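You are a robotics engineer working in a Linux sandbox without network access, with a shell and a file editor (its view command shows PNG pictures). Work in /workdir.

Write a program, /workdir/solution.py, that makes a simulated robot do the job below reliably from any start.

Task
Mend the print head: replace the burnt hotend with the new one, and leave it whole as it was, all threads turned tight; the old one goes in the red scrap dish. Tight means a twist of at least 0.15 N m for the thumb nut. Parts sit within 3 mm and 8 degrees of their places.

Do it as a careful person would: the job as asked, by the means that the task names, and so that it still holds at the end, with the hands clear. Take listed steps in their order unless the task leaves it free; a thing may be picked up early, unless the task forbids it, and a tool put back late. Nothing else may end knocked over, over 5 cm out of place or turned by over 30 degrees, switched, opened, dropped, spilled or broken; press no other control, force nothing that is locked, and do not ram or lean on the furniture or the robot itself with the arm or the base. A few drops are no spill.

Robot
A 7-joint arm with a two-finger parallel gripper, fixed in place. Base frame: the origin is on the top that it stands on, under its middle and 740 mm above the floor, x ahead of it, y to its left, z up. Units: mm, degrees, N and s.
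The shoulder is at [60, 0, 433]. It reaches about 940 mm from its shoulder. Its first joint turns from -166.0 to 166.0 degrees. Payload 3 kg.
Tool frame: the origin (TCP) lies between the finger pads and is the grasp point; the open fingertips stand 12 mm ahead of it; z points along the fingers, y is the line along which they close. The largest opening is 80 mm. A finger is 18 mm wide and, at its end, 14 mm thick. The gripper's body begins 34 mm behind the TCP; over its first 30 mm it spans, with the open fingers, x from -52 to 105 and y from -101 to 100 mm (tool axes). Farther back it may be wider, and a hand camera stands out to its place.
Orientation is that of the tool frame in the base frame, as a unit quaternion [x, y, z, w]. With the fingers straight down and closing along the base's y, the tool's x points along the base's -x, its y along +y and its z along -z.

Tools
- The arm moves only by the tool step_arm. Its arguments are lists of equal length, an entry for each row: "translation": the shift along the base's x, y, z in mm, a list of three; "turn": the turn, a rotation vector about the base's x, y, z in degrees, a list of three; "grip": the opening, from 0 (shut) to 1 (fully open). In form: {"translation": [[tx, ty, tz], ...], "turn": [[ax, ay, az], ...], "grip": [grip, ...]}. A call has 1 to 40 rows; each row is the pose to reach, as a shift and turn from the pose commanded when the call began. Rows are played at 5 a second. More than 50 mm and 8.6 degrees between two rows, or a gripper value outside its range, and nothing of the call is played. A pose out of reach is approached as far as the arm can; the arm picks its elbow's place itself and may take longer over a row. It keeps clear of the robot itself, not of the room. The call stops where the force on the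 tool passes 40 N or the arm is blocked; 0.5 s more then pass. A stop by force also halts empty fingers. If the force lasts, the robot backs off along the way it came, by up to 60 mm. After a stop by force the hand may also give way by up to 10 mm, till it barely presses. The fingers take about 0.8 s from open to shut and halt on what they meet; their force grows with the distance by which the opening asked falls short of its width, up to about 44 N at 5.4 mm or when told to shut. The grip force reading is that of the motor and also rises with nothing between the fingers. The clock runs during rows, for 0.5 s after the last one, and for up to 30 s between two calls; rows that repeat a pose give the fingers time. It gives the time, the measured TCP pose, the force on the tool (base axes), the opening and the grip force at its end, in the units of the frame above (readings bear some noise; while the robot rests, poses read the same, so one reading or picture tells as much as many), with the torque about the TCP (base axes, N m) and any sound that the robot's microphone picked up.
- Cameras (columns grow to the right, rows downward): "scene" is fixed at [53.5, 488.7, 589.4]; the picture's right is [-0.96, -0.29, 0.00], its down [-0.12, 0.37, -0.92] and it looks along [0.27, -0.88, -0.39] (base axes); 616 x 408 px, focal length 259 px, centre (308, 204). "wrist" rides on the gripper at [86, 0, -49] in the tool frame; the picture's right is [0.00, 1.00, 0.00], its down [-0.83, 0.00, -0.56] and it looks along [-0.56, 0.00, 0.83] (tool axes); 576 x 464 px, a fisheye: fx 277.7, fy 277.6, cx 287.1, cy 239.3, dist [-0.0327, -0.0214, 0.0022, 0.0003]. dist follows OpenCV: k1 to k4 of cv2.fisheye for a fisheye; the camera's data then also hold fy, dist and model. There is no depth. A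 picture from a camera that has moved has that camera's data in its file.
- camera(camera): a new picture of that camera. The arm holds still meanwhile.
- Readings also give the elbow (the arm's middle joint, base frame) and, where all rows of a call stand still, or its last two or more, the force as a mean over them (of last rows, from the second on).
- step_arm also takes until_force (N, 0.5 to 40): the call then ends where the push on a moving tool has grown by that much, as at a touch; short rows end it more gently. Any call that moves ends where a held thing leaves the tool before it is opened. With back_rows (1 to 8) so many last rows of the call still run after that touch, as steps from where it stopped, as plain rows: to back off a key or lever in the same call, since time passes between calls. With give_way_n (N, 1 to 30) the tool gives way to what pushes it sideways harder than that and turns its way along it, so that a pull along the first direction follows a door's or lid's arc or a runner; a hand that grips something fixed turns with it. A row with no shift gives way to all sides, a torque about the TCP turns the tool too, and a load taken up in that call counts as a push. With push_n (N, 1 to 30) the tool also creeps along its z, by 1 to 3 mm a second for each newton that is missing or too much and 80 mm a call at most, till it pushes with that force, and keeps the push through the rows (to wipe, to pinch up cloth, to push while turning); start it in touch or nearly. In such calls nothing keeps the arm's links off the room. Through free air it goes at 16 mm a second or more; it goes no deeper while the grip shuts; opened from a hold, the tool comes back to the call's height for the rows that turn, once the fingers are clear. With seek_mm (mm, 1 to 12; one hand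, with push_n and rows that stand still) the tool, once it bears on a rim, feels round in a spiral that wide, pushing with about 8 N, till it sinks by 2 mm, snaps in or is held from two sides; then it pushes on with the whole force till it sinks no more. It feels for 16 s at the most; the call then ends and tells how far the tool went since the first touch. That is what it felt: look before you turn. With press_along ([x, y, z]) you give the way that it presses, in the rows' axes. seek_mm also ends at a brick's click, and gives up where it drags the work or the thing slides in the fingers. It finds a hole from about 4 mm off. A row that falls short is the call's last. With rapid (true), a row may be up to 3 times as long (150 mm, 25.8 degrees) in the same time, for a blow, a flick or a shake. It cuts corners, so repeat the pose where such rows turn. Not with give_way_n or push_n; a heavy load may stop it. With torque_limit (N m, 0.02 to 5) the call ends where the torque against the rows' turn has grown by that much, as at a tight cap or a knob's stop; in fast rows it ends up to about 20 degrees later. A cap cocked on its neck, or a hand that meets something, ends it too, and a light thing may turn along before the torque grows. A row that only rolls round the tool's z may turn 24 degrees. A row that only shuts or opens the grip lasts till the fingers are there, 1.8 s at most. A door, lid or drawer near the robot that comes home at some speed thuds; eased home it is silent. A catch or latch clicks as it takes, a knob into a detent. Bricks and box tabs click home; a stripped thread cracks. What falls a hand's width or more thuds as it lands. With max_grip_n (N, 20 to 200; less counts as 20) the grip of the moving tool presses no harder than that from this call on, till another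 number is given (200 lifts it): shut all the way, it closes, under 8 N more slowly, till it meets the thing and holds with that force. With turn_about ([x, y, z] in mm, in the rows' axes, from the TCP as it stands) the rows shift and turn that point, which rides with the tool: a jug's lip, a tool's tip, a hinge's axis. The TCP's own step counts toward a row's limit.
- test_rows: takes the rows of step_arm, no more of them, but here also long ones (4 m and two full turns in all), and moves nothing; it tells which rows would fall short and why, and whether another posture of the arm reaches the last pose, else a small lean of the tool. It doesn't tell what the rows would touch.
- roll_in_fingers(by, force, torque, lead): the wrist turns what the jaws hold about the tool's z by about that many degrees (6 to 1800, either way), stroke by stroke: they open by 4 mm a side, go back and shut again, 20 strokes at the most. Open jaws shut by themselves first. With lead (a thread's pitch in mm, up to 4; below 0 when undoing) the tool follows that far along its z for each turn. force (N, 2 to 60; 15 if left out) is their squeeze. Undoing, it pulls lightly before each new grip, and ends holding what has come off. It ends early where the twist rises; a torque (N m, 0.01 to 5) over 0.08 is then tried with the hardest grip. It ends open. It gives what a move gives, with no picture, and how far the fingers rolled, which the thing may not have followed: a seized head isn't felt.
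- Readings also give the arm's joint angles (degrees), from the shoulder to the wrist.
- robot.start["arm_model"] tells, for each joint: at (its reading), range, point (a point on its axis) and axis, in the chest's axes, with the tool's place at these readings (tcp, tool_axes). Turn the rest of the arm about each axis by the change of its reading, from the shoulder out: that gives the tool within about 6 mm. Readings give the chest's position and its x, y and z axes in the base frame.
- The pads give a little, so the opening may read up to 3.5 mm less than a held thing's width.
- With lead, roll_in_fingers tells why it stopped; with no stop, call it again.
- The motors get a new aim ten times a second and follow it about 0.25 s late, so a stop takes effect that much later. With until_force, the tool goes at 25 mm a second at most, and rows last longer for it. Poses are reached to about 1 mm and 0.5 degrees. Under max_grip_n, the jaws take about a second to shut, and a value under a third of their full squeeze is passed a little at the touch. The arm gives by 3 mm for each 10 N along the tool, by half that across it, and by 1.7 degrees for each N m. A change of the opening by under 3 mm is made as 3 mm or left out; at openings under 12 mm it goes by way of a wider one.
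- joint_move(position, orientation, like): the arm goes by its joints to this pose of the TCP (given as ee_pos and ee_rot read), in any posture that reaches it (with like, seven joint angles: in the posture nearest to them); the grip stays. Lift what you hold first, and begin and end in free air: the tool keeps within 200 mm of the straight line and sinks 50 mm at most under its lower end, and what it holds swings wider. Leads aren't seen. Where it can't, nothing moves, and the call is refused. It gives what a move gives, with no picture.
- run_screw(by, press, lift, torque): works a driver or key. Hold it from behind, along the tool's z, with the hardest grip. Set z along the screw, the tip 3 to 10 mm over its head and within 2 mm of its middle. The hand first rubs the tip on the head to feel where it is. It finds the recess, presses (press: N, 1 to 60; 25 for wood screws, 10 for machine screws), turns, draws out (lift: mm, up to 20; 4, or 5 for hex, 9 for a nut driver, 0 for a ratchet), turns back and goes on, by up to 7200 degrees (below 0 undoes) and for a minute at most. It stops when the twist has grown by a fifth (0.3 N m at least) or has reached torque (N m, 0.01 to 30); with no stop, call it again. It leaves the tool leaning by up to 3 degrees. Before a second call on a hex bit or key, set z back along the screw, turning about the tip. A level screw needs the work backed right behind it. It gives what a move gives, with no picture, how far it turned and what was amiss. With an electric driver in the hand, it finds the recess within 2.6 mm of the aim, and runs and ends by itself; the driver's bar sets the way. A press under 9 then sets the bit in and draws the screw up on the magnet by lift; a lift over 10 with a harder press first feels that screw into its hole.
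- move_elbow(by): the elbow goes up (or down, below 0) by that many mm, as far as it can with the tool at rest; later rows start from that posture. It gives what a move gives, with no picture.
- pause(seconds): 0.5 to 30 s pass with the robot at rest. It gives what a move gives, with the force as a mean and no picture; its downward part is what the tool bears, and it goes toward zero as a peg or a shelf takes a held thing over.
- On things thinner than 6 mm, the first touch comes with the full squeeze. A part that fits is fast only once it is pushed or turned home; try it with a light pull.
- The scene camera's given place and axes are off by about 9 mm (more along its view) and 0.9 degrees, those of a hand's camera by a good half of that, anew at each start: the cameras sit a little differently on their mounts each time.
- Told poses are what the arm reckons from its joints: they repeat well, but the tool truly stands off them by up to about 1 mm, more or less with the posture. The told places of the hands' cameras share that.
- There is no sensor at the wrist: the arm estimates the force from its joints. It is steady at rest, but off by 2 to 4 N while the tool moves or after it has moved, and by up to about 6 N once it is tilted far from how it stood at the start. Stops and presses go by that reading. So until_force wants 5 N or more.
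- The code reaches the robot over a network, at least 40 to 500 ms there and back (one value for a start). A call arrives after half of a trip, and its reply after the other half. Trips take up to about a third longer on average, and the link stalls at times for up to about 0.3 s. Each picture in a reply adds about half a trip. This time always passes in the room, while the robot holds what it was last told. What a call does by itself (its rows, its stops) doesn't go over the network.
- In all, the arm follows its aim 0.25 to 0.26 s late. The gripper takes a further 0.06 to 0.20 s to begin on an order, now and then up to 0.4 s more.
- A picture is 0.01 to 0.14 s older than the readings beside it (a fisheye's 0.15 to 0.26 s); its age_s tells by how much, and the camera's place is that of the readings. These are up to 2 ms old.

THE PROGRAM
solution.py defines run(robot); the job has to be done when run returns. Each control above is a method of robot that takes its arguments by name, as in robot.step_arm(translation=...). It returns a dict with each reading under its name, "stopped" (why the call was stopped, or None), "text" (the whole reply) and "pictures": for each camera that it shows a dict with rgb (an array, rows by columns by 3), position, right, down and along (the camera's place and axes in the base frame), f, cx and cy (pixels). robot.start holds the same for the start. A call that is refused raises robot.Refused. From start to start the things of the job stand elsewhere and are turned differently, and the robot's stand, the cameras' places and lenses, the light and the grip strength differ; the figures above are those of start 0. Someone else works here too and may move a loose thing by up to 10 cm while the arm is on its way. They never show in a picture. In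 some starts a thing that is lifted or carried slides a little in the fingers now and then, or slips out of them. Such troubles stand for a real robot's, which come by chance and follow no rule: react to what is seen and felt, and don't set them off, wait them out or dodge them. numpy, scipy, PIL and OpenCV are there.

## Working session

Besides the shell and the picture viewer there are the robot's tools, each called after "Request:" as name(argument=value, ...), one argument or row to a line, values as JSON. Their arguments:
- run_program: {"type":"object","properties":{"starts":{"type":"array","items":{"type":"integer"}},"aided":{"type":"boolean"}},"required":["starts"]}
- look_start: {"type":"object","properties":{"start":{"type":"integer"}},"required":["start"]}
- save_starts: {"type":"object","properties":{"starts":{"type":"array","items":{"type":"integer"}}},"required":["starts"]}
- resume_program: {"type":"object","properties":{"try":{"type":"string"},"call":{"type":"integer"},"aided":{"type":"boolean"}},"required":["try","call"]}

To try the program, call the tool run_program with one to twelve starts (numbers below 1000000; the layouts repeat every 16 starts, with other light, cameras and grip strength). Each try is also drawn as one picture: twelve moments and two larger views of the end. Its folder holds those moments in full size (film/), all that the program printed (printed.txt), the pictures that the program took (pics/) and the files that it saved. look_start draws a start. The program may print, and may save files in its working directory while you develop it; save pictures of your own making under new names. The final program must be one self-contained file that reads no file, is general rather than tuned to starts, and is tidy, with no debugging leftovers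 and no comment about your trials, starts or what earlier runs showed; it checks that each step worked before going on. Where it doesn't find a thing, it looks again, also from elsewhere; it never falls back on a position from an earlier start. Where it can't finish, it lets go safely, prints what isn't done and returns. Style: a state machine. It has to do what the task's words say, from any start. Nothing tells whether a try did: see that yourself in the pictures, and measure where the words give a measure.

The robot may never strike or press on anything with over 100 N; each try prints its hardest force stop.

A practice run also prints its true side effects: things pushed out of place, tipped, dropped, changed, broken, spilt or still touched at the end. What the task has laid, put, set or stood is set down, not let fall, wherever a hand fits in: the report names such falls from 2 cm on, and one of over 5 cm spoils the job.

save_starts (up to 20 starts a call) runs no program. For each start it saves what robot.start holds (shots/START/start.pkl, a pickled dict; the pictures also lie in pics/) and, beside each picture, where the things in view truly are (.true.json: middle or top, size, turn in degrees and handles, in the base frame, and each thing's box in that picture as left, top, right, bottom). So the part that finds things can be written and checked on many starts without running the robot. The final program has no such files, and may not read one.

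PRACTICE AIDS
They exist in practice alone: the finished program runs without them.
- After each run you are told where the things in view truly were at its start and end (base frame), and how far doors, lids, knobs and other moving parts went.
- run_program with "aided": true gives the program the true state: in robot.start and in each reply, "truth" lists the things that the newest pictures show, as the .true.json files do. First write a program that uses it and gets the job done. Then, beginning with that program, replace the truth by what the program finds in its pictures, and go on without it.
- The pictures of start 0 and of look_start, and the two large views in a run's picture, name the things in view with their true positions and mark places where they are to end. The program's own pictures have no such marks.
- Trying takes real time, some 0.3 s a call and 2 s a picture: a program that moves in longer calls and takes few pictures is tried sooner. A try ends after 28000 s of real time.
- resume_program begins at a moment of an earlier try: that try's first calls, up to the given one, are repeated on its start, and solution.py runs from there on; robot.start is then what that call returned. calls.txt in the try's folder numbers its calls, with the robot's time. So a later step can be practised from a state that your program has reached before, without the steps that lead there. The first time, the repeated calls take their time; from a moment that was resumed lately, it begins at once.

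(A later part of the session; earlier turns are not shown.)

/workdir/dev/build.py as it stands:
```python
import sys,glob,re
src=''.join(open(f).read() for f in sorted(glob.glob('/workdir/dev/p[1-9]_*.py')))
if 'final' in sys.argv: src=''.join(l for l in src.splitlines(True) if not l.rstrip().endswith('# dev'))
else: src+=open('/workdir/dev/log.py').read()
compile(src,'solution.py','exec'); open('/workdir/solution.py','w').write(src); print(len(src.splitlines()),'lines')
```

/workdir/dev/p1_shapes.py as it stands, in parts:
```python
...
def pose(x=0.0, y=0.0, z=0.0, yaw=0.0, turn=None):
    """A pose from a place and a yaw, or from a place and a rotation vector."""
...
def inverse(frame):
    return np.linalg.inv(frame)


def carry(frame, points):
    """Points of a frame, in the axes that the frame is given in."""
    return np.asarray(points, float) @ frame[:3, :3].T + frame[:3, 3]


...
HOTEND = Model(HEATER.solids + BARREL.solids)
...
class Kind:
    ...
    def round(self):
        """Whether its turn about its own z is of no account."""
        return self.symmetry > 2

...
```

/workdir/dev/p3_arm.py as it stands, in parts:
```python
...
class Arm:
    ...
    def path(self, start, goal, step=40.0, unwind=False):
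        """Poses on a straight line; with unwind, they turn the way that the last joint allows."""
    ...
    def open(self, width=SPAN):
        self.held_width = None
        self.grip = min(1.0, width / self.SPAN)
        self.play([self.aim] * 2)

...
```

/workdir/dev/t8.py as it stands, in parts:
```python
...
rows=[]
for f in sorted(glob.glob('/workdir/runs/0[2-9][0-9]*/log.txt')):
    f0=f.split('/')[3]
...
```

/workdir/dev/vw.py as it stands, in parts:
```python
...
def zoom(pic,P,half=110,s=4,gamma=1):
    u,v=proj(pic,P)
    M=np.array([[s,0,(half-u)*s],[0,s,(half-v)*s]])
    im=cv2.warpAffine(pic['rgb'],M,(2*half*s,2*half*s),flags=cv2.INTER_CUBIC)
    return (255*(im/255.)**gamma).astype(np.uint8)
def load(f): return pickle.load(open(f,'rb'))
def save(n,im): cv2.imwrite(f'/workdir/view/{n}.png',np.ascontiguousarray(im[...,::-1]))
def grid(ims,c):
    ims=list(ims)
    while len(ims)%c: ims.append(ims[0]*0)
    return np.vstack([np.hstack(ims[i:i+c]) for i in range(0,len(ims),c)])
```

Request:
run_program(
  starts=[2000,2017,2034,2051,2068,2085,2102,2119,2136,2153,2170,2187],
)

```text
start 2000: the program ran to its end; ended at 1446 s after 558 calls; force stops 0; side effects: none; picture: runs/049_start2000/film.png
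truly, at the start (base frame, mm): new hotend middle [698.0, 244.0, 11.0], turned 87.0 degrees; hotend clamp middle [600.0, 218.0, 67.0], turned 0.0 degrees; thumb nut middle [620.0, 218.0, 78.0], turned 0.0 degrees; fan duct middle [600.0, 189.0, 55.0], turned 0.0 degrees; burnt hotend middle [600.0, 194.0, 50.0], turned 0.0 degrees; red scrap dish inside top [892.0, 181.0, 4.0], turned 27.0 degrees
truly, at the end (base frame, mm): new hotend middle [698.0, 244.0, 11.0], turned 87.0 degrees; hotend clamp middle [601.0, 34.0, 9.0], turned 0.0 degrees; thumb nut middle [701.0, 75.0, 10.0], turned 90.0 degrees; fan duct middle [501.0, 73.0, 21.0], turned -15.0 degrees; burnt hotend middle [880.0, 129.0, 15.0], turned 119.0 degrees; red scrap dish inside top [888.0, 180.0, 4.0], turned 29.0 degrees; red scrap dish middle [888.0, 180.0, 14.0], turned 29.0 degrees; stepper motor middle [980.0, 57.0, 31.0], turned -10.0 degrees; leaflet middle [679.0, 521.0, 133.0], turned -4.0 degrees; temperature tower middle [980.0, 497.0, 34.0], turned -8.0 degrees
burnt hotend, shove: the fingers have no room to get at it
burnt hotend, pick_up: it looks different each time
burnt hotend, pick_up: it looks different each time
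burnt hotend, pick_up: it looks different each time
burnt hotend, shove: it was hemmed in, and has been pushed
burnt hotend, shove: the fingers have no room to get at it
burnt hotend, locate: the burnt hotend is not to be seen
burnt hotend, shove: the fingers have no room to get at it
burnt hotend, shove: the fingers have no room to get at it
Not done: the burnt hotend is not seen in its place.
Not done: the new hotend is on the table.
Not done: the clamp is on the table.
Not done: the thumb nut is on the table.
Not done: the fan duct is on the table.

start 2017: the program ran to its end; ended at 1050 s after 440 calls; force stops 0; side effects: none; picture: runs/049_start2017/film.png
truly, at the start (base frame, mm): new hotend middle [17.0, 559.0, 11.0], turned -78.0 degrees; hotend clamp middle [164.0, 543.0, 67.0], turned 45.0 degrees; thumb nut middle [178.0, 557.0, 78.0], turned 45.0 degrees; fan duct middle [184.0, 523.0, 55.0], turned 45.0 degrees; burnt hotend middle [181.0, 526.0, 50.0], turned 45.0 degrees; red scrap dish inside top [327.0, 551.0, 4.0], turned 60.0 degrees; red scrap dish middle [327.0, 551.0, 14.0], turned 60.0 degrees
truly, at the end (base frame, mm): new hotend middle [181.0, 527.0, 50.0], turned 45.0 degrees; hotend clamp middle [163.0, 543.0, 67.0], turned 45.0 degrees; thumb nut middle [178.0, 557.0, 78.0], turned -110.0 degrees; fan duct middle [184.0, 523.0, 55.0], turned 45.0 degrees; burnt hotend middle [328.0, 549.0, 15.0], turned 30.0 degrees; red scrap dish inside top [327.0, 552.0, 4.0], turned 60.0 degrees; red scrap dish middle [327.0, 552.0, 14.0], turned 60.0 degrees; stepper motor middle [546.0, 698.0, 31.0], turned 35.0 degrees; leaflet middle [29.0, 830.0, 133.0], turned 46.0 degrees
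thumb nut, park: it has slipped out of the fingers
burnt hotend, lift: it has slipped out of the fingers
thumb nut, insert: it has to be taken anew
thumb nut, insert: it has to be taken anew
thumb nut, insert: it has to be taken anew
thumb nut, insert: it has to be taken anew
Done: the head is whole with the new hotend, and the burnt one is in the dish.

start 2034: the program ran to its end; ended at 993 s after 348 calls; force stops 0; side effects: none; picture: runs/049_start2034/film.png
truly, at the start (base frame, mm): new hotend middle [276.0, 326.0, 11.0], turned 145.0 degrees; hotend clamp middle [550.0, 318.0, 67.0], turned 0.0 degrees; thumb nut middle [570.0, 318.0, 78.0], turned 0.0 degrees; fan duct middle [550.0, 289.0, 55.0], turned 0.0 degrees; burnt hotend middle [550.0, 294.0, 50.0], turned 0.0 degrees; red scrap dish inside top [765.0, 210.0, 4.0], turned 22.0 degrees; red scrap dish middle [765.0, 210.0, 14.0], turned 22.0 degrees; leaflet middle [433.0, 548.0, 133.0], turned 11.0 degrees
truly, at the end (base frame, mm): new hotend middle [550.0, 294.0, 50.0], turned 0.0 degrees; hotend clamp middle [550.0, 319.0, 67.0], turned 0.0 degrees; thumb nut middle [570.0, 318.0, 78.0], turned 113.0 degrees; fan duct middle [550.0, 289.0, 55.0], turned 0.0 degrees; burnt hotend middle [764.0, 212.0, 15.0], turned -15.0 degrees; red scrap dish inside top [765.0, 210.0, 4.0], turned 22.0 degrees; red scrap dish middle [765.0, 210.0, 14.0], turned 22.0 degrees; leaflet middle [433.0, 548.0, 133.0], turned 11.0 degrees; stepper motor middle [930.0, 157.0, 31.0], turned -10.0 degrees
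new hotend, insert: it has slipped out of the fingers
new hotend, insert: it has to be taken anew
Done: the head is whole with the new hotend, and the burnt one is in the dish.

start 2051: the program ran to its end; ended at 908 s after 322 calls; force stops 0; side effects: none; picture: runs/049_start2051/film.png
truly, at the start (base frame, mm): new hotend middle [117.0, 521.0, 11.0], turned -141.0 degrees; hotend clamp middle [164.0, 614.0, 67.0], turned 45.0 degrees; thumb nut middle [178.0, 628.0, 78.0], turned 45.0 degrees; fan duct middle [184.0, 593.0, 55.0], turned 45.0 degrees; burnt hotend middle [181.0, 597.0, 50.0], turned 45.0 degrees; red scrap dish inside top [331.0, 782.0, 4.0], turned 11.0 degrees
truly, at the end (base frame, mm): new hotend middle [181.0, 597.0, 50.0], turned 45.0 degrees; hotend clamp middle [163.0, 614.0, 67.0], turned 45.0 degrees; thumb nut middle [178.0, 628.0, 78.0], turned -160.0 degrees; fan duct middle [184.0, 593.0, 55.0], turned 45.0 degrees; burnt hotend middle [330.0, 770.0, 15.0], turned -15.0 degrees; red scrap dish inside top [331.0, 783.0, 4.0], turned 11.0 degrees; red scrap dish middle [331.0, 783.0, 14.0], turned 11.0 degrees; leaflet middle [-28.0, 755.0, 133.0], turned 46.0 degrees; stepper motor middle [546.0, 769.0, 31.0], turned 35.0 degrees
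new hotend, insert: it has to be taken anew
Done: the head is whole with the new hotend, and the burnt one is in the dish.

start 2068: the program ran to its end; ended at 910 s after 360 calls; force stops 0; side effects: none; picture: runs/049_start2068/film.png
truly, at the start (base frame, mm): new hotend middle [166.0, 705.0, 11.0], turned -66.0 degrees; hotend clamp middle [199.0, 649.0, 67.0], turned 45.0 degrees; thumb nut middle [213.0, 663.0, 78.0], turned 45.0 degrees; fan duct middle [220.0, 629.0, 55.0], turned 45.0 degrees; burnt hotend middle [216.0, 632.0, 50.0], turned 45.0 degrees; red scrap dish inside top [348.0, 731.0, 4.0], turned 56.0 degrees; leaflet middle [-38.0, 758.0, 133.0], turned 40.0 degrees
truly, at the end (base frame, mm): new hotend middle [216.0, 632.0, 50.0], turned 45.0 degrees; hotend clamp middle [199.0, 650.0, 67.0], turned 45.0 degrees; thumb nut middle [213.0, 663.0, 78.0], turned -157.0 degrees; fan duct middle [220.0, 629.0, 55.0], turned 45.0 degrees; burnt hotend middle [338.0, 714.0, 15.0], turned 30.0 degrees; red scrap dish inside top [349.0, 731.0, 4.0], turned 56.0 degrees; red scrap dish middle [349.0, 731.0, 14.0], turned 56.0 degrees; leaflet middle [-38.0, 758.0, 133.0], turned 40.0 degrees; stepper motor middle [582.0, 804.0, 31.0], turned 35.0 degrees
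new hotend, insert: it has to be taken anew
new hotend, insert: it has to be taken anew
Done: the head is whole with the new hotend, and the burnt one is in the dish.

start 2085: the program ran to its end; ended at 847 s after 318 calls; force stops 0; side effects: none; picture: runs/049_start2085/film.png
truly, at the start (base frame, mm): new hotend middle [27.0, 523.0, 11.0], turned -135.0 degrees; hotend clamp middle [164.0, 614.0, 67.0], turned 45.0 degrees; thumb nut middle [178.0, 628.0, 78.0], turned 45.0 degrees; fan duct middle [185.0, 593.0, 55.0], turned 45.0 degrees; burnt hotend middle [181.0, 597.0, 50.0], turned 45.0 degrees; red scrap dish inside top [324.0, 768.0, 4.0], turned 60.0 degrees; filament spool middle [-475.0, 418.0, 32.0], turned 45.0 degrees
truly, at the end (base frame, mm): new hotend middle [180.0, 597.0, 50.0], turned 45.0 degrees; hotend clamp middle [165.0, 614.0, 67.0], turned 45.0 degrees; thumb nut middle [178.0, 628.0, 78.0], turned -163.0 degrees; fan duct middle [185.0, 593.0, 55.0], turned 45.0 degrees; burnt hotend middle [313.0, 750.0, 15.0], turned 16.0 degrees; red scrap dish inside top [324.0, 768.0, 4.0], turned 60.0 degrees; red scrap dish middle [324.0, 768.0, 14.0], turned 60.0 degrees; leaflet middle [0.0, 805.0, 133.0], turned 58.0 degrees; stepper motor middle [547.0, 769.0, 31.0], turned 35.0 degrees
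new hotend, insert: it has to be taken anew
Done: the head is whole with the new hotend, and the burnt one is in the dish.

start 2102: the program ran to its end; ended at 917 s after 316 calls; force stops 0; side effects: none; picture: runs/049_start2102/film.png
truly, at the start (base frame, mm): new hotend middle [78.0, 475.0, 11.0], turned -159.0 degrees; hotend clamp middle [128.0, 578.0, 67.0], turned 45.0 degrees; thumb nut middle [143.0, 593.0, 78.0], turned 45.0 degrees; fan duct middle [149.0, 558.0, 55.0], turned 45.0 degrees; burnt hotend middle [145.0, 562.0, 50.0], turned 45.0 degrees; red scrap dish inside top [256.0, 643.0, 4.0], turned 62.0 degrees; leaflet middle [-15.0, 742.0, 133.0], turned 50.0 degrees
truly, at the end (base frame, mm): new hotend middle [145.0, 561.0, 50.0], turned 45.0 degrees; hotend clamp middle [128.0, 579.0, 67.0], turned 45.0 degrees; thumb nut middle [143.0, 593.0, 78.0], turned 19.0 degrees; fan duct middle [149.0, 558.0, 55.0], turned 45.0 degrees; burnt hotend middle [254.0, 642.0, 15.0], turned 30.0 degrees; red scrap dish inside top [256.0, 643.0, 4.0], turned 62.0 degrees; red scrap dish middle [256.0, 643.0, 14.0], turned 62.0 degrees; leaflet middle [-15.0, 742.0, 133.0], turned 50.0 degrees; stepper motor middle [511.0, 733.0, 31.0], turned 35.0 degrees
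new hotend, insert: it has to be taken anew
Done: the head is whole with the new hotend, and the burnt one is in the dish.

start 2119: the program ran to its end; ended at 1598 s after 1294 calls; force stops 0; side effects: none; picture: runs/049_start2119/film.png
truly, at the start (base frame, mm): new hotend middle [220.0, 470.0, 11.0], turned 16.0 degrees; hotend clamp middle [93.0, 543.0, 67.0], turned 45.0 degrees; thumb nut middle [107.0, 557.0, 78.0], turned 45.0 degrees; fan duct middle [114.0, 523.0, 55.0], turned 45.0 degrees; burnt hotend middle [110.0, 526.0, 50.0], turned 45.0 degrees; red scrap dish inside top [261.0, 672.0, 4.0], turned 76.0 degrees; leaflet middle [-33.0, 805.0, 133.0], turned 51.0 degrees; red scrap dish middle [261.0, 672.0, 14.0], turned 76.0 degrees
truly, at the end (base frame, mm): new hotend middle [111.0, 527.0, 50.0], turned 45.0 degrees; hotend clamp middle [94.0, 543.0, 67.0], turned 45.0 degrees; thumb nut middle [107.0, 557.0, 78.0], turned -152.0 degrees; fan duct middle [114.0, 523.0, 55.0], turned 45.0 degrees; burnt hotend middle [258.0, 672.0, 15.0], turned 30.0 degrees; red scrap dish inside top [261.0, 673.0, 4.0], turned 76.0 degrees; red scrap dish middle [261.0, 673.0, 14.0], turned 76.0 degrees; leaflet middle [-33.0, 805.0, 133.0], turned 51.0 degrees; stepper motor middle [476.0, 698.0, 31.0], turned 35.0 degrees
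new hotend, insert: it has slipped out of the fingers
new hotend, shove: it was hemmed in, and has been pushed
new hotend, insert: it has to be taken anew
Done: the head is whole with the new hotend, and the burnt one is in the dish.

start 2136: the program ran to its end; ended at 799 s after 308 calls; force stops 0; side effects: none; picture: runs/049_start2136/film.png
truly, at the start (base frame, mm): new hotend middle [485.0, 101.0, 11.0], turned -13.0 degrees; hotend clamp middle [600.0, 218.0, 67.0], turned 0.0 degrees; thumb nut middle [620.0, 218.0, 78.0], turned 0.0 degrees; fan duct middle [600.0, 189.0, 55.0], turned 0.0 degrees; burnt hotend middle [600.0, 194.0, 50.0], turned 0.0 degrees; red scrap dish inside top [826.0, 132.0, 4.0], turned 27.0 degrees; leaflet middle [512.0, 406.0, 133.0], turned -6.0 degrees; red scrap dish middle [826.0, 132.0, 14.0], turned 27.0 degrees
truly, at the end (base frame, mm): new hotend middle [600.0, 193.0, 50.0], turned 0.0 degrees; hotend clamp middle [600.0, 218.0, 67.0], turned 0.0 degrees; thumb nut middle [620.0, 218.0, 78.0], turned 173.0 degrees; fan duct middle [600.0, 189.0, 55.0], turned 0.0 degrees; burnt hotend middle [822.0, 131.0, 15.0], turned -30.0 degrees; red scrap dish inside top [826.0, 132.0, 4.0], turned 27.0 degrees; red scrap dish middle [826.0, 132.0, 14.0], turned 27.0 degrees; leaflet middle [512.0, 406.0, 133.0], turned -6.0 degrees; stepper motor middle [980.0, 57.0, 31.0], turned -10.0 degrees
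Done: the head is whole with the new hotend, and the burnt one is in the dish.

start 2153: the program ran to its end; ended at 773 s after 278 calls; force stops 0; side effects: none; picture: runs/049_start2153/film.png
truly, at the start (base frame, mm): new hotend middle [223.0, 346.0, 11.0], turned 100.0 degrees; hotend clamp middle [450.0, 318.0, 67.0], turned 0.0 degrees; thumb nut middle [470.0, 318.0, 78.0], turned 0.0 degrees; fan duct middle [450.0, 289.0, 55.0], turned 0.0 degrees; burnt hotend middle [450.0, 294.0, 50.0], turned 0.0 degrees; red scrap dish inside top [701.0, 201.0, 4.0], turned -29.0 degrees; red scrap dish middle [701.0, 201.0, 14.0], turned -29.0 degrees; leaflet middle [477.0, 593.0, 133.0], turned 3.0 degrees
truly, at the end (base frame, mm): new hotend middle [450.0, 294.0, 50.0], turned 0.0 degrees; hotend clamp middle [450.0, 318.0, 67.0], turned 0.0 degrees; thumb nut middle [470.0, 318.0, 78.0], turned -63.0 degrees; fan duct middle [450.0, 289.0, 55.0], turned 0.0 degrees; burnt hotend middle [701.0, 204.0, 15.0], turned -15.0 degrees; red scrap dish inside top [702.0, 201.0, 4.0], turned -29.0 degrees; red scrap dish middle [702.0, 201.0, 14.0], turned -29.0 degrees; leaflet middle [477.0, 593.0, 133.0], turned 3.0 degrees; stepper motor middle [830.0, 157.0, 31.0], turned -10.0 degrees
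Done: the head is whole with the new hotend, and the burnt one is in the dish.

start 2170: the program ran to its end; ended at 763 s after 315 calls; force stops 0; side effects: none; picture: runs/049_start2170/film.png
truly, at the start (base frame, mm): new hotend middle [59.0, 417.0, 11.0], turned 114.0 degrees; hotend clamp middle [128.0, 508.0, 67.0], turned 45.0 degrees; thumb nut middle [143.0, 522.0, 78.0], turned 45.0 degrees; fan duct middle [149.0, 487.0, 55.0], turned 45.0 degrees; burnt hotend middle [145.0, 491.0, 50.0], turned 45.0 degrees; red scrap dish inside top [267.0, 583.0, 4.0], turned 59.0 degrees; leaflet middle [-54.0, 608.0, 133.0], turned 48.0 degrees
truly, at the end (base frame, mm): new hotend middle [145.0, 491.0, 50.0], turned 45.0 degrees; hotend clamp middle [129.0, 508.0, 67.0], turned 45.0 degrees; thumb nut middle [143.0, 522.0, 78.0], turned -147.0 degrees; fan duct middle [149.0, 487.0, 55.0], turned 46.0 degrees; burnt hotend middle [265.0, 582.0, 15.0], turned 30.0 degrees; red scrap dish inside top [267.0, 583.0, 4.0], turned 59.0 degrees; red scrap dish middle [267.0, 583.0, 14.0], turned 59.0 degrees; leaflet middle [-54.0, 608.0, 133.0], turned 48.0 degrees; stepper motor middle [511.0, 663.0, 31.0], turned 35.0 degrees
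Done: the head is whole with the new hotend, and the burnt one is in the dish.

start 2187: the program ran to its end; ended at 862 s after 295 calls; force stops 0; side effects: none; picture: runs/049_start2187/film.png
truly, at the start (base frame, mm): new hotend middle [48.0, 363.0, 11.0], turned 24.0 degrees; hotend clamp middle [129.0, 578.0, 67.0], turned 45.0 degrees; thumb nut middle [143.0, 593.0, 78.0], turned 45.0 degrees; fan duct middle [149.0, 558.0, 55.0], turned 45.0 degrees; burnt hotend middle [146.0, 561.0, 50.0], turned 45.0 degrees; red scrap dish inside top [343.0, 750.0, 4.0], turned 74.0 degrees
truly, at the end (base frame, mm): new hotend middle [146.0, 562.0, 50.0], turned 45.0 degrees; hotend clamp middle [128.0, 578.0, 67.0], turned 45.0 degrees; thumb nut middle [143.0, 593.0, 78.0], turned -18.0 degrees; fan duct middle [149.0, 558.0, 55.0], turned 45.0 degrees; burnt hotend middle [337.0, 727.0, 15.0], turned -2.0 degrees; red scrap dish inside top [343.0, 750.0, 4.0], turned 74.0 degrees; leaflet middle [-59.0, 682.0, 133.0], turned 51.0 degrees; red scrap dish middle [343.0, 750.0, 14.0], turned 74.0 degrees; stepper motor middle [511.0, 733.0, 31.0], turned 35.0 degrees
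fan duct, park: it has slipped out of the fingers
Done: the head is whole with the new hotend, and the burnt one is in the dish.
```

View /workdir/runs/049_start2000/film.png

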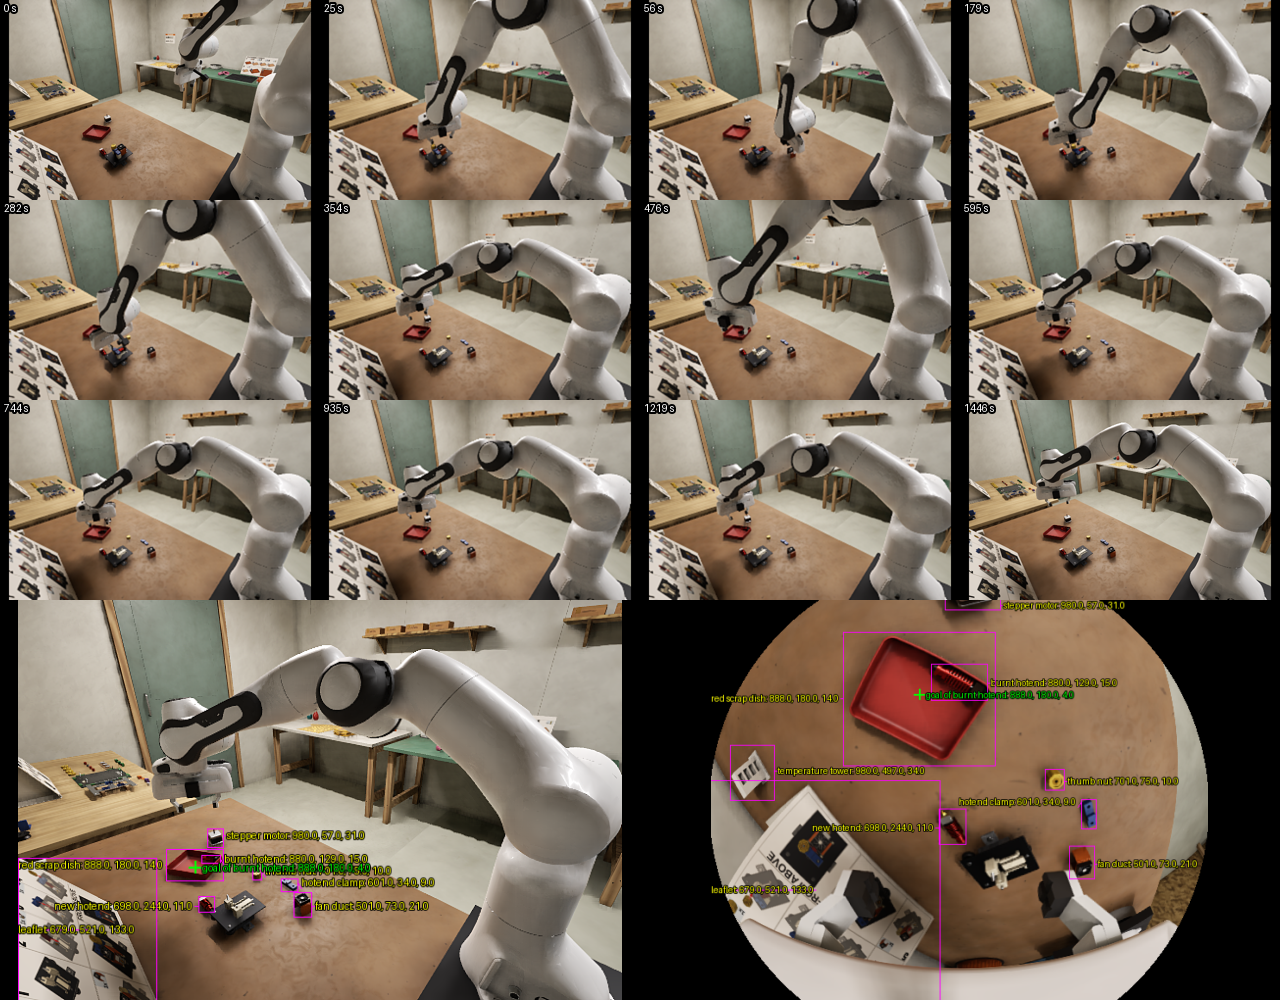

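```bash
cd /workdir/dev; python build.py
```

```text
2205 lines
```

Request:
run_program(
  starts=[2000,2017,2119],
  aided=true,
)

```text
start 2000: the program ran to its end; ended at 791 s after 304 calls; force stops 0; side effects: none; picture: runs/050_start2000/film.png
truly, at the start (base frame, mm): new hotend middle [698.0, 244.0, 11.0], turned 87.0 degrees; hotend clamp middle [600.0, 218.0, 67.0], turned 0.0 degrees; thumb nut middle [620.0, 218.0, 78.0], turned 0.0 degrees; fan duct middle [600.0, 189.0, 55.0], turned 0.0 degrees; burnt hotend middle [600.0, 194.0, 50.0], turned 0.0 degrees; red scrap dish inside top [892.0, 181.0, 4.0], turned 27.0 degrees
truly, at the end (base frame, mm): new hotend middle [600.0, 194.0, 50.0], turned 0.0 degrees; hotend clamp middle [601.0, 218.0, 67.0], turned 0.0 degrees; thumb nut middle [620.0, 218.0, 78.0], turned 119.0 degrees; fan duct middle [600.0, 189.0, 55.0], turned 0.0 degrees; burnt hotend middle [866.0, 174.0, 15.0], turned -75.0 degrees; red scrap dish inside top [892.0, 181.0, 4.0], turned 27.0 degrees; red scrap dish middle [892.0, 181.0, 14.0], turned 27.0 degrees; stepper motor middle [980.0, 57.0, 31.0], turned -10.0 degrees; leaflet middle [679.0, 521.0, 133.0], turned -4.0 degrees
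Done: the head is whole with the new hotend, and the burnt one is in the dish.

start 2017: the program ran to its end; ended at 960 s after 378 calls; force stops 0; side effects: none; picture: runs/050_start2017/film.png
truly, at the start (base frame, mm): new hotend middle [17.0, 559.0, 11.0], turned -78.0 degrees; hotend clamp middle [164.0, 543.0, 67.0], turned 45.0 degrees; thumb nut middle [178.0, 557.0, 78.0], turned 45.0 degrees; fan duct middle [184.0, 523.0, 55.0], turned 45.0 degrees; burnt hotend middle [181.0, 526.0, 50.0], turned 45.0 degrees; red scrap dish inside top [327.0, 551.0, 4.0], turned 60.0 degrees; red scrap dish middle [327.0, 551.0, 14.0], turned 60.0 degrees
truly, at the end (base frame, mm): new hotend middle [181.0, 526.0, 50.0], turned 45.0 degrees; hotend clamp middle [164.0, 543.0, 67.0], turned 45.0 degrees; thumb nut middle [178.0, 557.0, 78.0], turned -154.0 degrees; fan duct middle [184.0, 523.0, 55.0], turned 45.0 degrees; burnt hotend middle [326.0, 556.0, 15.0], turned 30.0 degrees; red scrap dish inside top [327.0, 551.0, 4.0], turned 60.0 degrees; red scrap dish middle [327.0, 551.0, 14.0], turned 60.0 degrees; stepper motor middle [546.0, 698.0, 31.0], turned 35.0 degrees; leaflet middle [29.0, 830.0, 133.0], turned 46.0 degrees
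new hotend, lift: it has slipped out of the fingers
new hotend, insert: it has to be taken anew
new hotend, insert: it has to be taken anew
Done: the head is whole with the new hotend, and the burnt one is in the dish.

start 2119: the program ran to its end; ended at 862 s after 329 calls; force stops 0; side effects: none; picture: runs/050_start2119/film.png
truly, at the start (base frame, mm): new hotend middle [220.0, 470.0, 11.0], turned 16.0 degrees; hotend clamp middle [93.0, 543.0, 67.0], turned 45.0 degrees; thumb nut middle [107.0, 557.0, 78.0], turned 45.0 degrees; fan duct middle [114.0, 523.0, 55.0], turned 45.0 degrees; burnt hotend middle [110.0, 526.0, 50.0], turned 45.0 degrees; red scrap dish inside top [261.0, 672.0, 4.0], turned 76.0 degrees; leaflet middle [-33.0, 805.0, 133.0], turned 51.0 degrees; red scrap dish middle [261.0, 672.0, 14.0], turned 76.0 degrees
truly, at the end (base frame, mm): new hotend middle [110.0, 526.0, 50.0], turned 45.0 degrees; hotend clamp middle [94.0, 543.0, 67.0], turned 45.0 degrees; thumb nut middle [107.0, 557.0, 78.0], turned -155.0 degrees; fan duct middle [114.0, 523.0, 55.0], turned 45.0 degrees; burnt hotend middle [260.0, 673.0, 15.0], turned 30.0 degrees; red scrap dish inside top [261.0, 673.0, 4.0], turned 76.0 degrees; red scrap dish middle [261.0, 673.0, 14.0], turned 76.0 degrees; leaflet middle [-33.0, 805.0, 133.0], turned 51.0 degrees; stepper motor middle [476.0, 698.0, 31.0], turned 35.0 degrees
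thumb nut, park: it has slipped out of the fingers
Done: the head is whole with the new hotend, and the burnt one is in the dish.
```

```bash
cd /workdir/runs/049_start2000; ls pics | wc -l; ls pics | head -60 | tr '\n' ' '; echo; grep -v test_rows calls.txt | awk '$2>300 && $2<470' | tr '\n' ';'; cat pics/020_wrist.json; cat /workdir/dev/tl.py
```

```text
276
000_scene.json 000_scene.png 000_wrist.json 000_wrist.png 004_wrist.json 004_wrist.png 007_wrist.json 007_wrist.png 009_wrist.json 009_wrist.png 013_wrist.json 013_wrist.png 017_wrist.json 017_wrist.png 022_wrist.json 022_wrist.png 026_wrist.json 026_wrist.png 033_wrist.json 033_wrist.png 041_wrist.json 041_wrist.png 055_wrist.json 055_wrist.png 079_wrist.json 079_wrist.png 092_wrist.json 092_wrist.png 099_wrist.json 099_wrist.png 119_wrist.json 119_wrist.png 124_wrist.json 124_wrist.png 135_wrist.json 135_wrist.png 139_wrist.json 139_wrist.png 142_wrist.json 142_wrist.png 145_wrist.json 145_wrist.png 149_wrist.json 149_wrist.png 152_wrist.json 152_wrist.png 156_wrist.json 156_wrist.png 159_wrist.json 159_wrist.png 162_wrist.json 162_wrist.png 172_wrist.json 172_wrist.png 175_wrist.json 175_wrist.png 178_wrist.json 178_wrist.png 181_wrist.json 181_wrist.png 
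85 300.2 s step_arm;86 301.4 s step_arm;87 302.8 s step_arm;88 304.1 s step_arm;89 307.3 s step_arm;90 309.8 s step_arm;91 311.0 s step_arm;92 312.9 s step_arm;93 314.9 s step_arm;94 316.6 s step_arm;95 317.8 s step_arm;99 322.8 s step_arm;100 322.9 s camera;104 327.6 s step_arm;105 327.6 s camera;106 332.8 s step_arm;107 335.9 s step_arm;108 337.2 s step_arm;109 338.6 s step_arm;110 340.3 s step_arm;112 341.6 s step_arm;113 346.2 s step_arm;114 347.6 s step_arm;115 347.6 s camera;117 355.8 s step_arm;118 355.8 s camera;120 363.0 s step_arm;121 363.0 s camera;123 369.8 s step_arm;124 369.9 s camera;126 376.6 s step_arm;127 376.6 s camera;129 387.5 s step_arm;130 387.6 s camera;132 394.4 s step_arm;133 394.4 s camera;135 397.8 s step_arm;136 397.8 s camera;138 407.0 s step_arm;139 407.0 s camera;140 413.9 s step_arm;147 416.6 s step_arm;148 416.6 s camera;150 427.4 s step_arm;151 427.5 s camera;153 430.2 s step_arm;154 430.2 s camera;156 434.0 s step_arm;157 434.0 s camera;158 450.2 s step_arm;159 451.1 s step_arm;161 455.8 s step_arm;162 455.8 s camera;164 463.1 s step_arm;165 463.1 s camera;import sys,glob,pickle,re,time
sys.path.insert(0,'/workdir/dev')
exec(''.join(open(f'/workdir/dev/{f}').read() for f in sorted(glob.glob('p[1234]_*.py',root_dir='/workdir/dev'))))
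exec(open('/workdir/dev/log.py').read()); LOG.out=lambda *a:None
from vw import load,save,grid
np.set_printoptions(precision=2,suppress=True,linewidth=200)
def mk(p,mount=np.eye(4),w=None):
    t=np.eye(4); t[:3,:3]=Rotation.from_quat(p['ee_rot']).as_matrix(); t[:3,3]=p['ee_pos']
    return View(p,t,w or p.get('width') or 80,mount)
def sdir(s): return f'/workdir/runs/{"009" if s<8 else "010"}_start{s}'
def true(p,n):
    for k in p['truth']:
        if k['name']==n: return k
def rel(f,t):
    d=inverse(f)@t; return np.round(np.r_[d[:3,3],turn_between(np.eye(4),d)],2)
def overlay(v,bodies,c=None,half=90,s=4,extra=()):
    c=v.project(carry(bodies[0][1],bodies[0][0].middle) if c is None else c)
    M=np.array([[s,0,(half-c[0])*s],[0,s,(half-c[1])*s]]); im=cv2.warpAffine(v.lens['rgb'],M,(2*half*s,2*half*s),flags=cv2.INTER_CUBIC)
    im=(255*(im/255.)**.7).astype(np.uint8)
    P=match_edges(v,list(bodies),list(extra),2)[0]
    for a,b in (v.project(P)-c+half)*s: cv2.circle(im,(int(round(a)),int(round(b))),1,(0,255,0),-1)
    return im
import os
KINDS={'burnt hotend':BURNT_KIND,'new hotend':HOTEND_KIND,'clamp':CLAMP_KIND,'thumb nut':NUT_KIND,'fan duct':DUCT_KIND,'scrap dish':DISH_KIND}
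class Run:
    def __init__(s,name):
        s.d=glob.glob(f'/workdir/runs/{name}*')[0] if not os.path.isdir(f'/workdir/runs/{name}') else f'/workdir/runs/{name}'; s.ev=load(s.d+'/events.pkl')
        s.files=sorted(glob.glob(s.d+'/pics/*_wrist.png'),key=lambda f:int(os.path.basename(f).split('_')[0]))[-len(s.ev):]
    def view(s,i):
        e=s.ev[i]; return View(dict(e['lens'],rgb=cv2.imread(s.files[i])[...,::-1].copy()),e['tool'],e['width'],e['mount'])
    def bodies(s,i,without=None):
        e=s.ev[i]; return [(CARRIAGE,e['head']),(UNDERSIDE,e['head'])]+[(KINDS[n].model,t[0]) for n,t in e['things'].items() if n!=without and t[0] is not None]
    def list(s):
        for i,e in enumerate(s.ev): print(i,e['call'],os.path.basename(s.files[i]),e['state'],e['part'],e['width'])
class Fake:
    start=load(glob.glob('/workdir/shots/*/start.pkl')[0])
    class Refused(Exception): pass
    def test_rows(**k): return {'text':''}
def job_at(r,i):
    LOG.call=lambda *a:None
    j=Job(Fake); e=r.ev[i]; j.head=e['head']; j.arm.tool=j.arm.aim=e['tool']; j.arm.width=e['width']; j.hold=e['hold']; j.arm.mount=e['mount']
    for t in (j.old,j.dish,*j.stack):
        t.frame,p,t.seat=e['things'][t.name]; t.place=Place[p]
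        if t.name==e['part']: j.part=t
    j.ground=Ground(j.head[:3,3])
    for k,q in enumerate(r.ev[:i+1]):
        if q['state']=='measure_head':
            v=r.view(k); v.frame=v.told@e['mount']; j.ground.add(v,r.bodies(min(m for m,z in enumerate(r.ev) if z['state']=='take_off')))
    LOG.job=j
    return j
def crop(v,P,half=50,s=4,g=.8):
    c=v.project(P); M=np.array([[s,0,(half-c[0])*s],[0,s,(half-c[1])*s]]); im=cv2.warpAffine(v.lens['rgb'],M,(2*half*s,2*half*s),flags=cv2.INTER_CUBIC)
    return (255*(im/255.)**g).astype(np.uint8)
def maskim(v):
    im=(v.lens['rgb']*0.25).astype(np.uint8)
    for k,c in dict(table=(110,90,60),black=(0,0,90),red=(255,0,0),orange=(255,150,0),yellow=(255,255,0),blue=(0,160,255)).items(): im[v.colours[k]]=c
    return im
def cropim(im,c,half=50,s=4):
    M=np.array([[s,0,(half-c[0])*s],[0,s,(half-c[1])*s]],float); return cv2.warpAffine(im,M,(int(2*half*s),int(2*half*s)),flags=cv2.INTER_NEAREST)cat: pics/020_wrist.json: No such file or directory
```

```bash
cd /workdir/dev; cat ../runs/049_start2000/pics/119_wrist.json; python - <<'E'
from vw import *
import json,glob
d='/workdir/runs/049_start2000/pics/'
ims=[]
for n in (92,99,119,124,135,139,142,145,149,152,156,159):
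    p=json.load(open(d+f'{n:03d}_wrist.json')); p['rgb']=cv2.imread(d+f'{n:03d}_wrist.png')[...,::-1].copy()
    im=zoom(p,(892,181,10),half=130,s=1.5 and 2,gamma=.8); im=cv2.resize(im,(390,390)); cv2.putText(im,str(n),(5,20),0,.7,(255,255,0),2); ims.append(im)
save('a',grid(ims,4))
E
```

```text
{"position": [776.1, 149.3, 123.4], "right": [-0.2666, 0.9638, 0.0018], "down": [0.4537, 0.1239, 0.8825], "along": [0.8504, 0.2361, -0.4702], "f": 277.7, "cx": 287.1, "cy": 239.3, "fy": 277.6, "dist": [-0.0327, -0.0214, 0.0022, 0.0003], "model": "fisheye", "age_s": 0.214}
```

View /workdir/view/a.png

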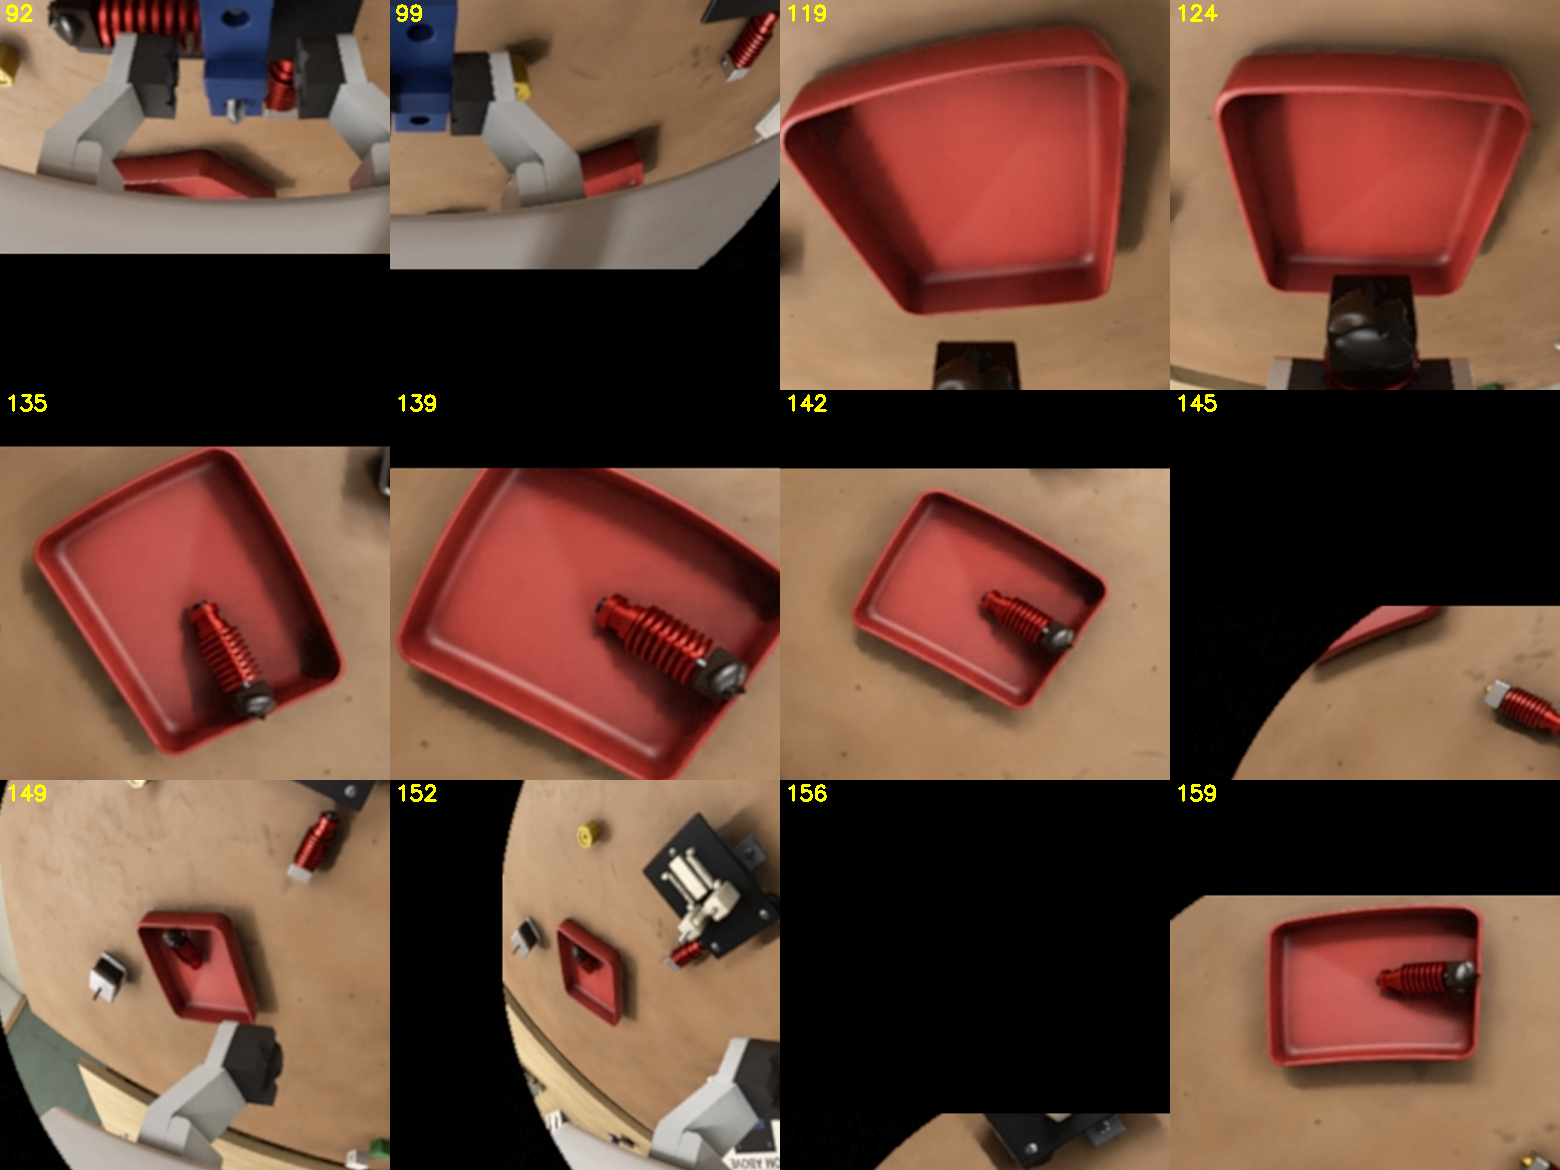

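```bash
cd /workdir/dev; grep -n "^discard" -A22 ../runs/050_start2000/log.txt | cut -c1-190; grep -n "def down" -A3 log.py; python - <<'E'
exec(open('/workdir/dev/tl.py').read())
import json
# where in the dish the burnt hotend was set down in recent runs
for d in sorted(glob.glob('/workdir/runs/04[2-9]_*')+glob.glob('/workdir/runs/050*')):
    if not os.path.exists(d+'/log.txt'): continue
    L=open(d+'/log.txt').read().split('\n'); st=None; dish=None
    for l in L:
        if l and l[0]!=' ': st=l.split()[0]
        v=lambda l:np.array(l[l.index('[')+1:l.index(']')].split(),float)
        if 'sight scrap dish' in l and '[' in l and 'UNSURE' not in l: dish=v(l)
        if st=='discard' and l.strip().startswith('down'):
            a=v(l); D=pose(*dish[:3],turn=dish[3:]); H=inverse(D)@pose(*a[:3],turn=a[3:])
            c=carry(H,HOTEND.corners); print(os.path.basename(d),carry(H,HOTEND.middle).round(),'slope',round(np.degrees(np.arcsin(H[2,1]))),'margins',round(61-abs(c[:,0]).max(),1),round(46-abs(c[:,1]).max(),1),'low',c[:,2].min().round(1))
E
```

```text
132:discard burnt hotend call 89 t 318.5
133-        . 90 323.5 [272.  -18.9 121.1] yaw 15 J3 2.8 J7 -2.9 F [ 0.8 -0.6  0.3] w 20.8 
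134-      pic 13 call 91
135-    firm [-0.53  0.88 -0.06 -0.02  0.02  0.18] 0.5 0.6 moved [-0.59 19.   -4.55 -9.24 -0.05 -1.1 ] 0.4 0.79
136-    held burnt hotend [-0.53  0.88 -0.06 -0.02  0.02  0.18] vs usual [-0.53  0.88 -0.06 -0.02  0.02  0.18] 0.5 0.6 
137-    sight scrap dish [291.21 -12.37  -0.63   0.01   0.01  27.65] 0.33 0.96 
138-        . 92 328.0 [272.7 -18.7  52.8] yaw 15 J3 2.8 J7 -3.2 F [-0.2 -0.4  0.9] w 20.8 
139-        . 93 331.5 [273.8 -18.2  32.2] yaw 15 J3 2.9 J7 -3.4 F [1.  0.2 0.5] w 20.8 stopped in row 15: the force on the tool changed by as much as was asked; the commanded po
140-    down [279.14 -16.2   17.01  23.68 -18.31 -73.36]
141-        . 94 332.8 [272.9 -18.8  32. ] yaw 15 J3 2.9 J7 -3.4 F [1.8 0.6 0.3] w 32.8 
142-        . 95 334.2 [259.5 -22.4  59.1] yaw 15 J3 2.8 J7 -3.2 F [ 0.3 -0.3  0.6] w 32.8 
143-locate burnt hotend call 95 t 334.2
144-        . 96 335.9 [259.6 -22.5  59.2] yaw 15 J3 2.8 J7 -3.2 F [ 0.5 -0.2 -0.4] w 80.0 
145-        . 97 337.2 [259.5 -22.3 130.1] yaw 15 J3 2.9 J7 -2.9 F [-0.9 -0.6 -0.6] w 80.0 
146-        . 98 341.7 [229.5 -15.  160.6] yaw -218 J3 25.8 J7 -116.9 F [1.9 0.8 0.5] w 80.0 
147-        . 99 343.7 [220.9 -12.9 170. ] yaw -180 J3 31.0 J7 -154.9 F [ 2.7  0.4 -0.9] w 80.0 
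148-      pic 14 call 100
149-    sight new hotend [97.56 50.43  0.01  0.01 -0.   86.99] 0.46 0.66 
150-    reviewed new hotend 0.27 TABLE
151-    sight thumb nut [  99.61 -119.78    0.      0.      0.      4.71] 0.74 0.43 
152-    reviewed thumb nut 0.16 TABLE
153-    sight fan duct [-102.11 -119.67   -0.08    0.     -0.    -14.48] 0.61 0.74 
154-    reviewed fan duct 0.0 TABLE
41:    def down(s, job, t): s.note("down", s.rel(job.head, job.arm.tool @ job.hold))
42-    def dropped(s, job):
43-        s.note("dropped at", s.rel(job.head, job.part.frame))
44-    def where(s, job): return s.rel(job.head @ job.part.kind.seat, job.arm.tool @ job.hold)
042_start124 [ 1.  0. 19.] slope 13 margins 28.4 28.0 low 2.1
042_start125 [-18.  -1.  18.] slope 7 margins 11.0 28.5 low 3.6
042_start126 [ 1. -2. 14.] slope 0 margins 48.2 11.0 low 3.3
042_start128 [-20.  -2.  28.] slope 28 margins 10.8 32.6 low 5.2
042_start129 [ 3.  4. 15.] slope 0 margins 36.5 11.0 low 3.7
042_start130 [ 1.  0. 15.] slope 0 margins 36.3 17.2 low 3.7
042_start131 [ 0. -9. 25.] slope 21 margins 39.9 6.3 low 4.0
042_start132 [-0.  2. 18.] slope 7 margins 28.7 27.3 low 3.4
042_start133 [-18.   0.  21.] slope 14 margins 11.2 30.1 low 3.2
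042_start134 [-0.  4. 15.] slope 0 margins 38.1 11.9 low 3.6
042_start135 [ 3.  1. 14.] slope 0 margins 31.6 19.2 low 3.0
043_start127 [-18.  -9.  20.] slope 14 margins 16.3 9.5 low 2.3
043_start136 [ 1.  4. 17.] slope 7 margins 30.7 19.9 low 2.5
043_start137 [ 2. -5. 15.] slope 0 margins 43.8 8.5 low 3.6
043_start139 [-18.   3.  16.] slope 7 margins 13.4 21.7 low 1.6
043_start140 [-18.   1.  22.] slope 14 margins 14.1 22.4 low 4.6
043_start141 [-15.   3.  18.] slope 7 margins 16.0 21.2 low 3.3
043_start142 [-2.  3. 14.] slope 0 margins 47.5 10.2 low 3.1
043_start143 [-17. -10.  20.] slope 15 margins 17.8 7.7 low 1.6
043_start144 [-19.   1.  27.] slope 28 margins 12.0 29.5 low 4.3
043_start145 [ 3.  4. 15.] slope 0 margins 37.1 11.5 low 3.6
043_start146 [-0.  5. 14.] slope 0 margins 36.1 12.4 low 3.2
048_start137 [ 3. -4. 15.] slope 1 margins 43.4 9.4 low 3.2
048_start138 [-0.  2. 15.] slope 0 margins 39.0 13.4 low 4.2
048_start139 [-18.   4.  17.] slope 8 margins 10.7 26.8 low 1.9
048_start166 [-1.  4. 15.] slope 0 margins 37.7 11.9 low 3.8
048_start167 [-1.  2. 15.] slope 0 margins 32.9 17.6 low 4.2
048_start168 [ 2.  2. 16.] slope 7 margins 27.1 27.7 low 1.2
048_start169 [ 2. -2. 15.] slope 0 margins 44.5 10.7 low 3.4
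048_start170 [ 2.  3. 14.] slope 0 margins 38.0 12.3 low 3.2
048_start171 [-18.   3.  18.] slope 7 margins 12.7 21.0 low 3.2
048_start172 [-19.   6.  21.] slope 14 margins 12.4 16.7 low 3.7
048_start173 [-15.   3.  16.] slope 8 margins 16.1 21.6 low 1.5
048_start27 [-18.   0.  19.] slope 7 margins 10.6 29.6 low 4.3
050_start2000 [-16.   3.  28.] slope 28 margins 14.4 27.8 low 4.8
050_start2017 [ 5.  4. 15.] slope 0 margins 34.5 11.2 low 3.7
050_start2119 [ 2.  2. 15.] slope 0 margins 33.0 17.8 low 3.6
```

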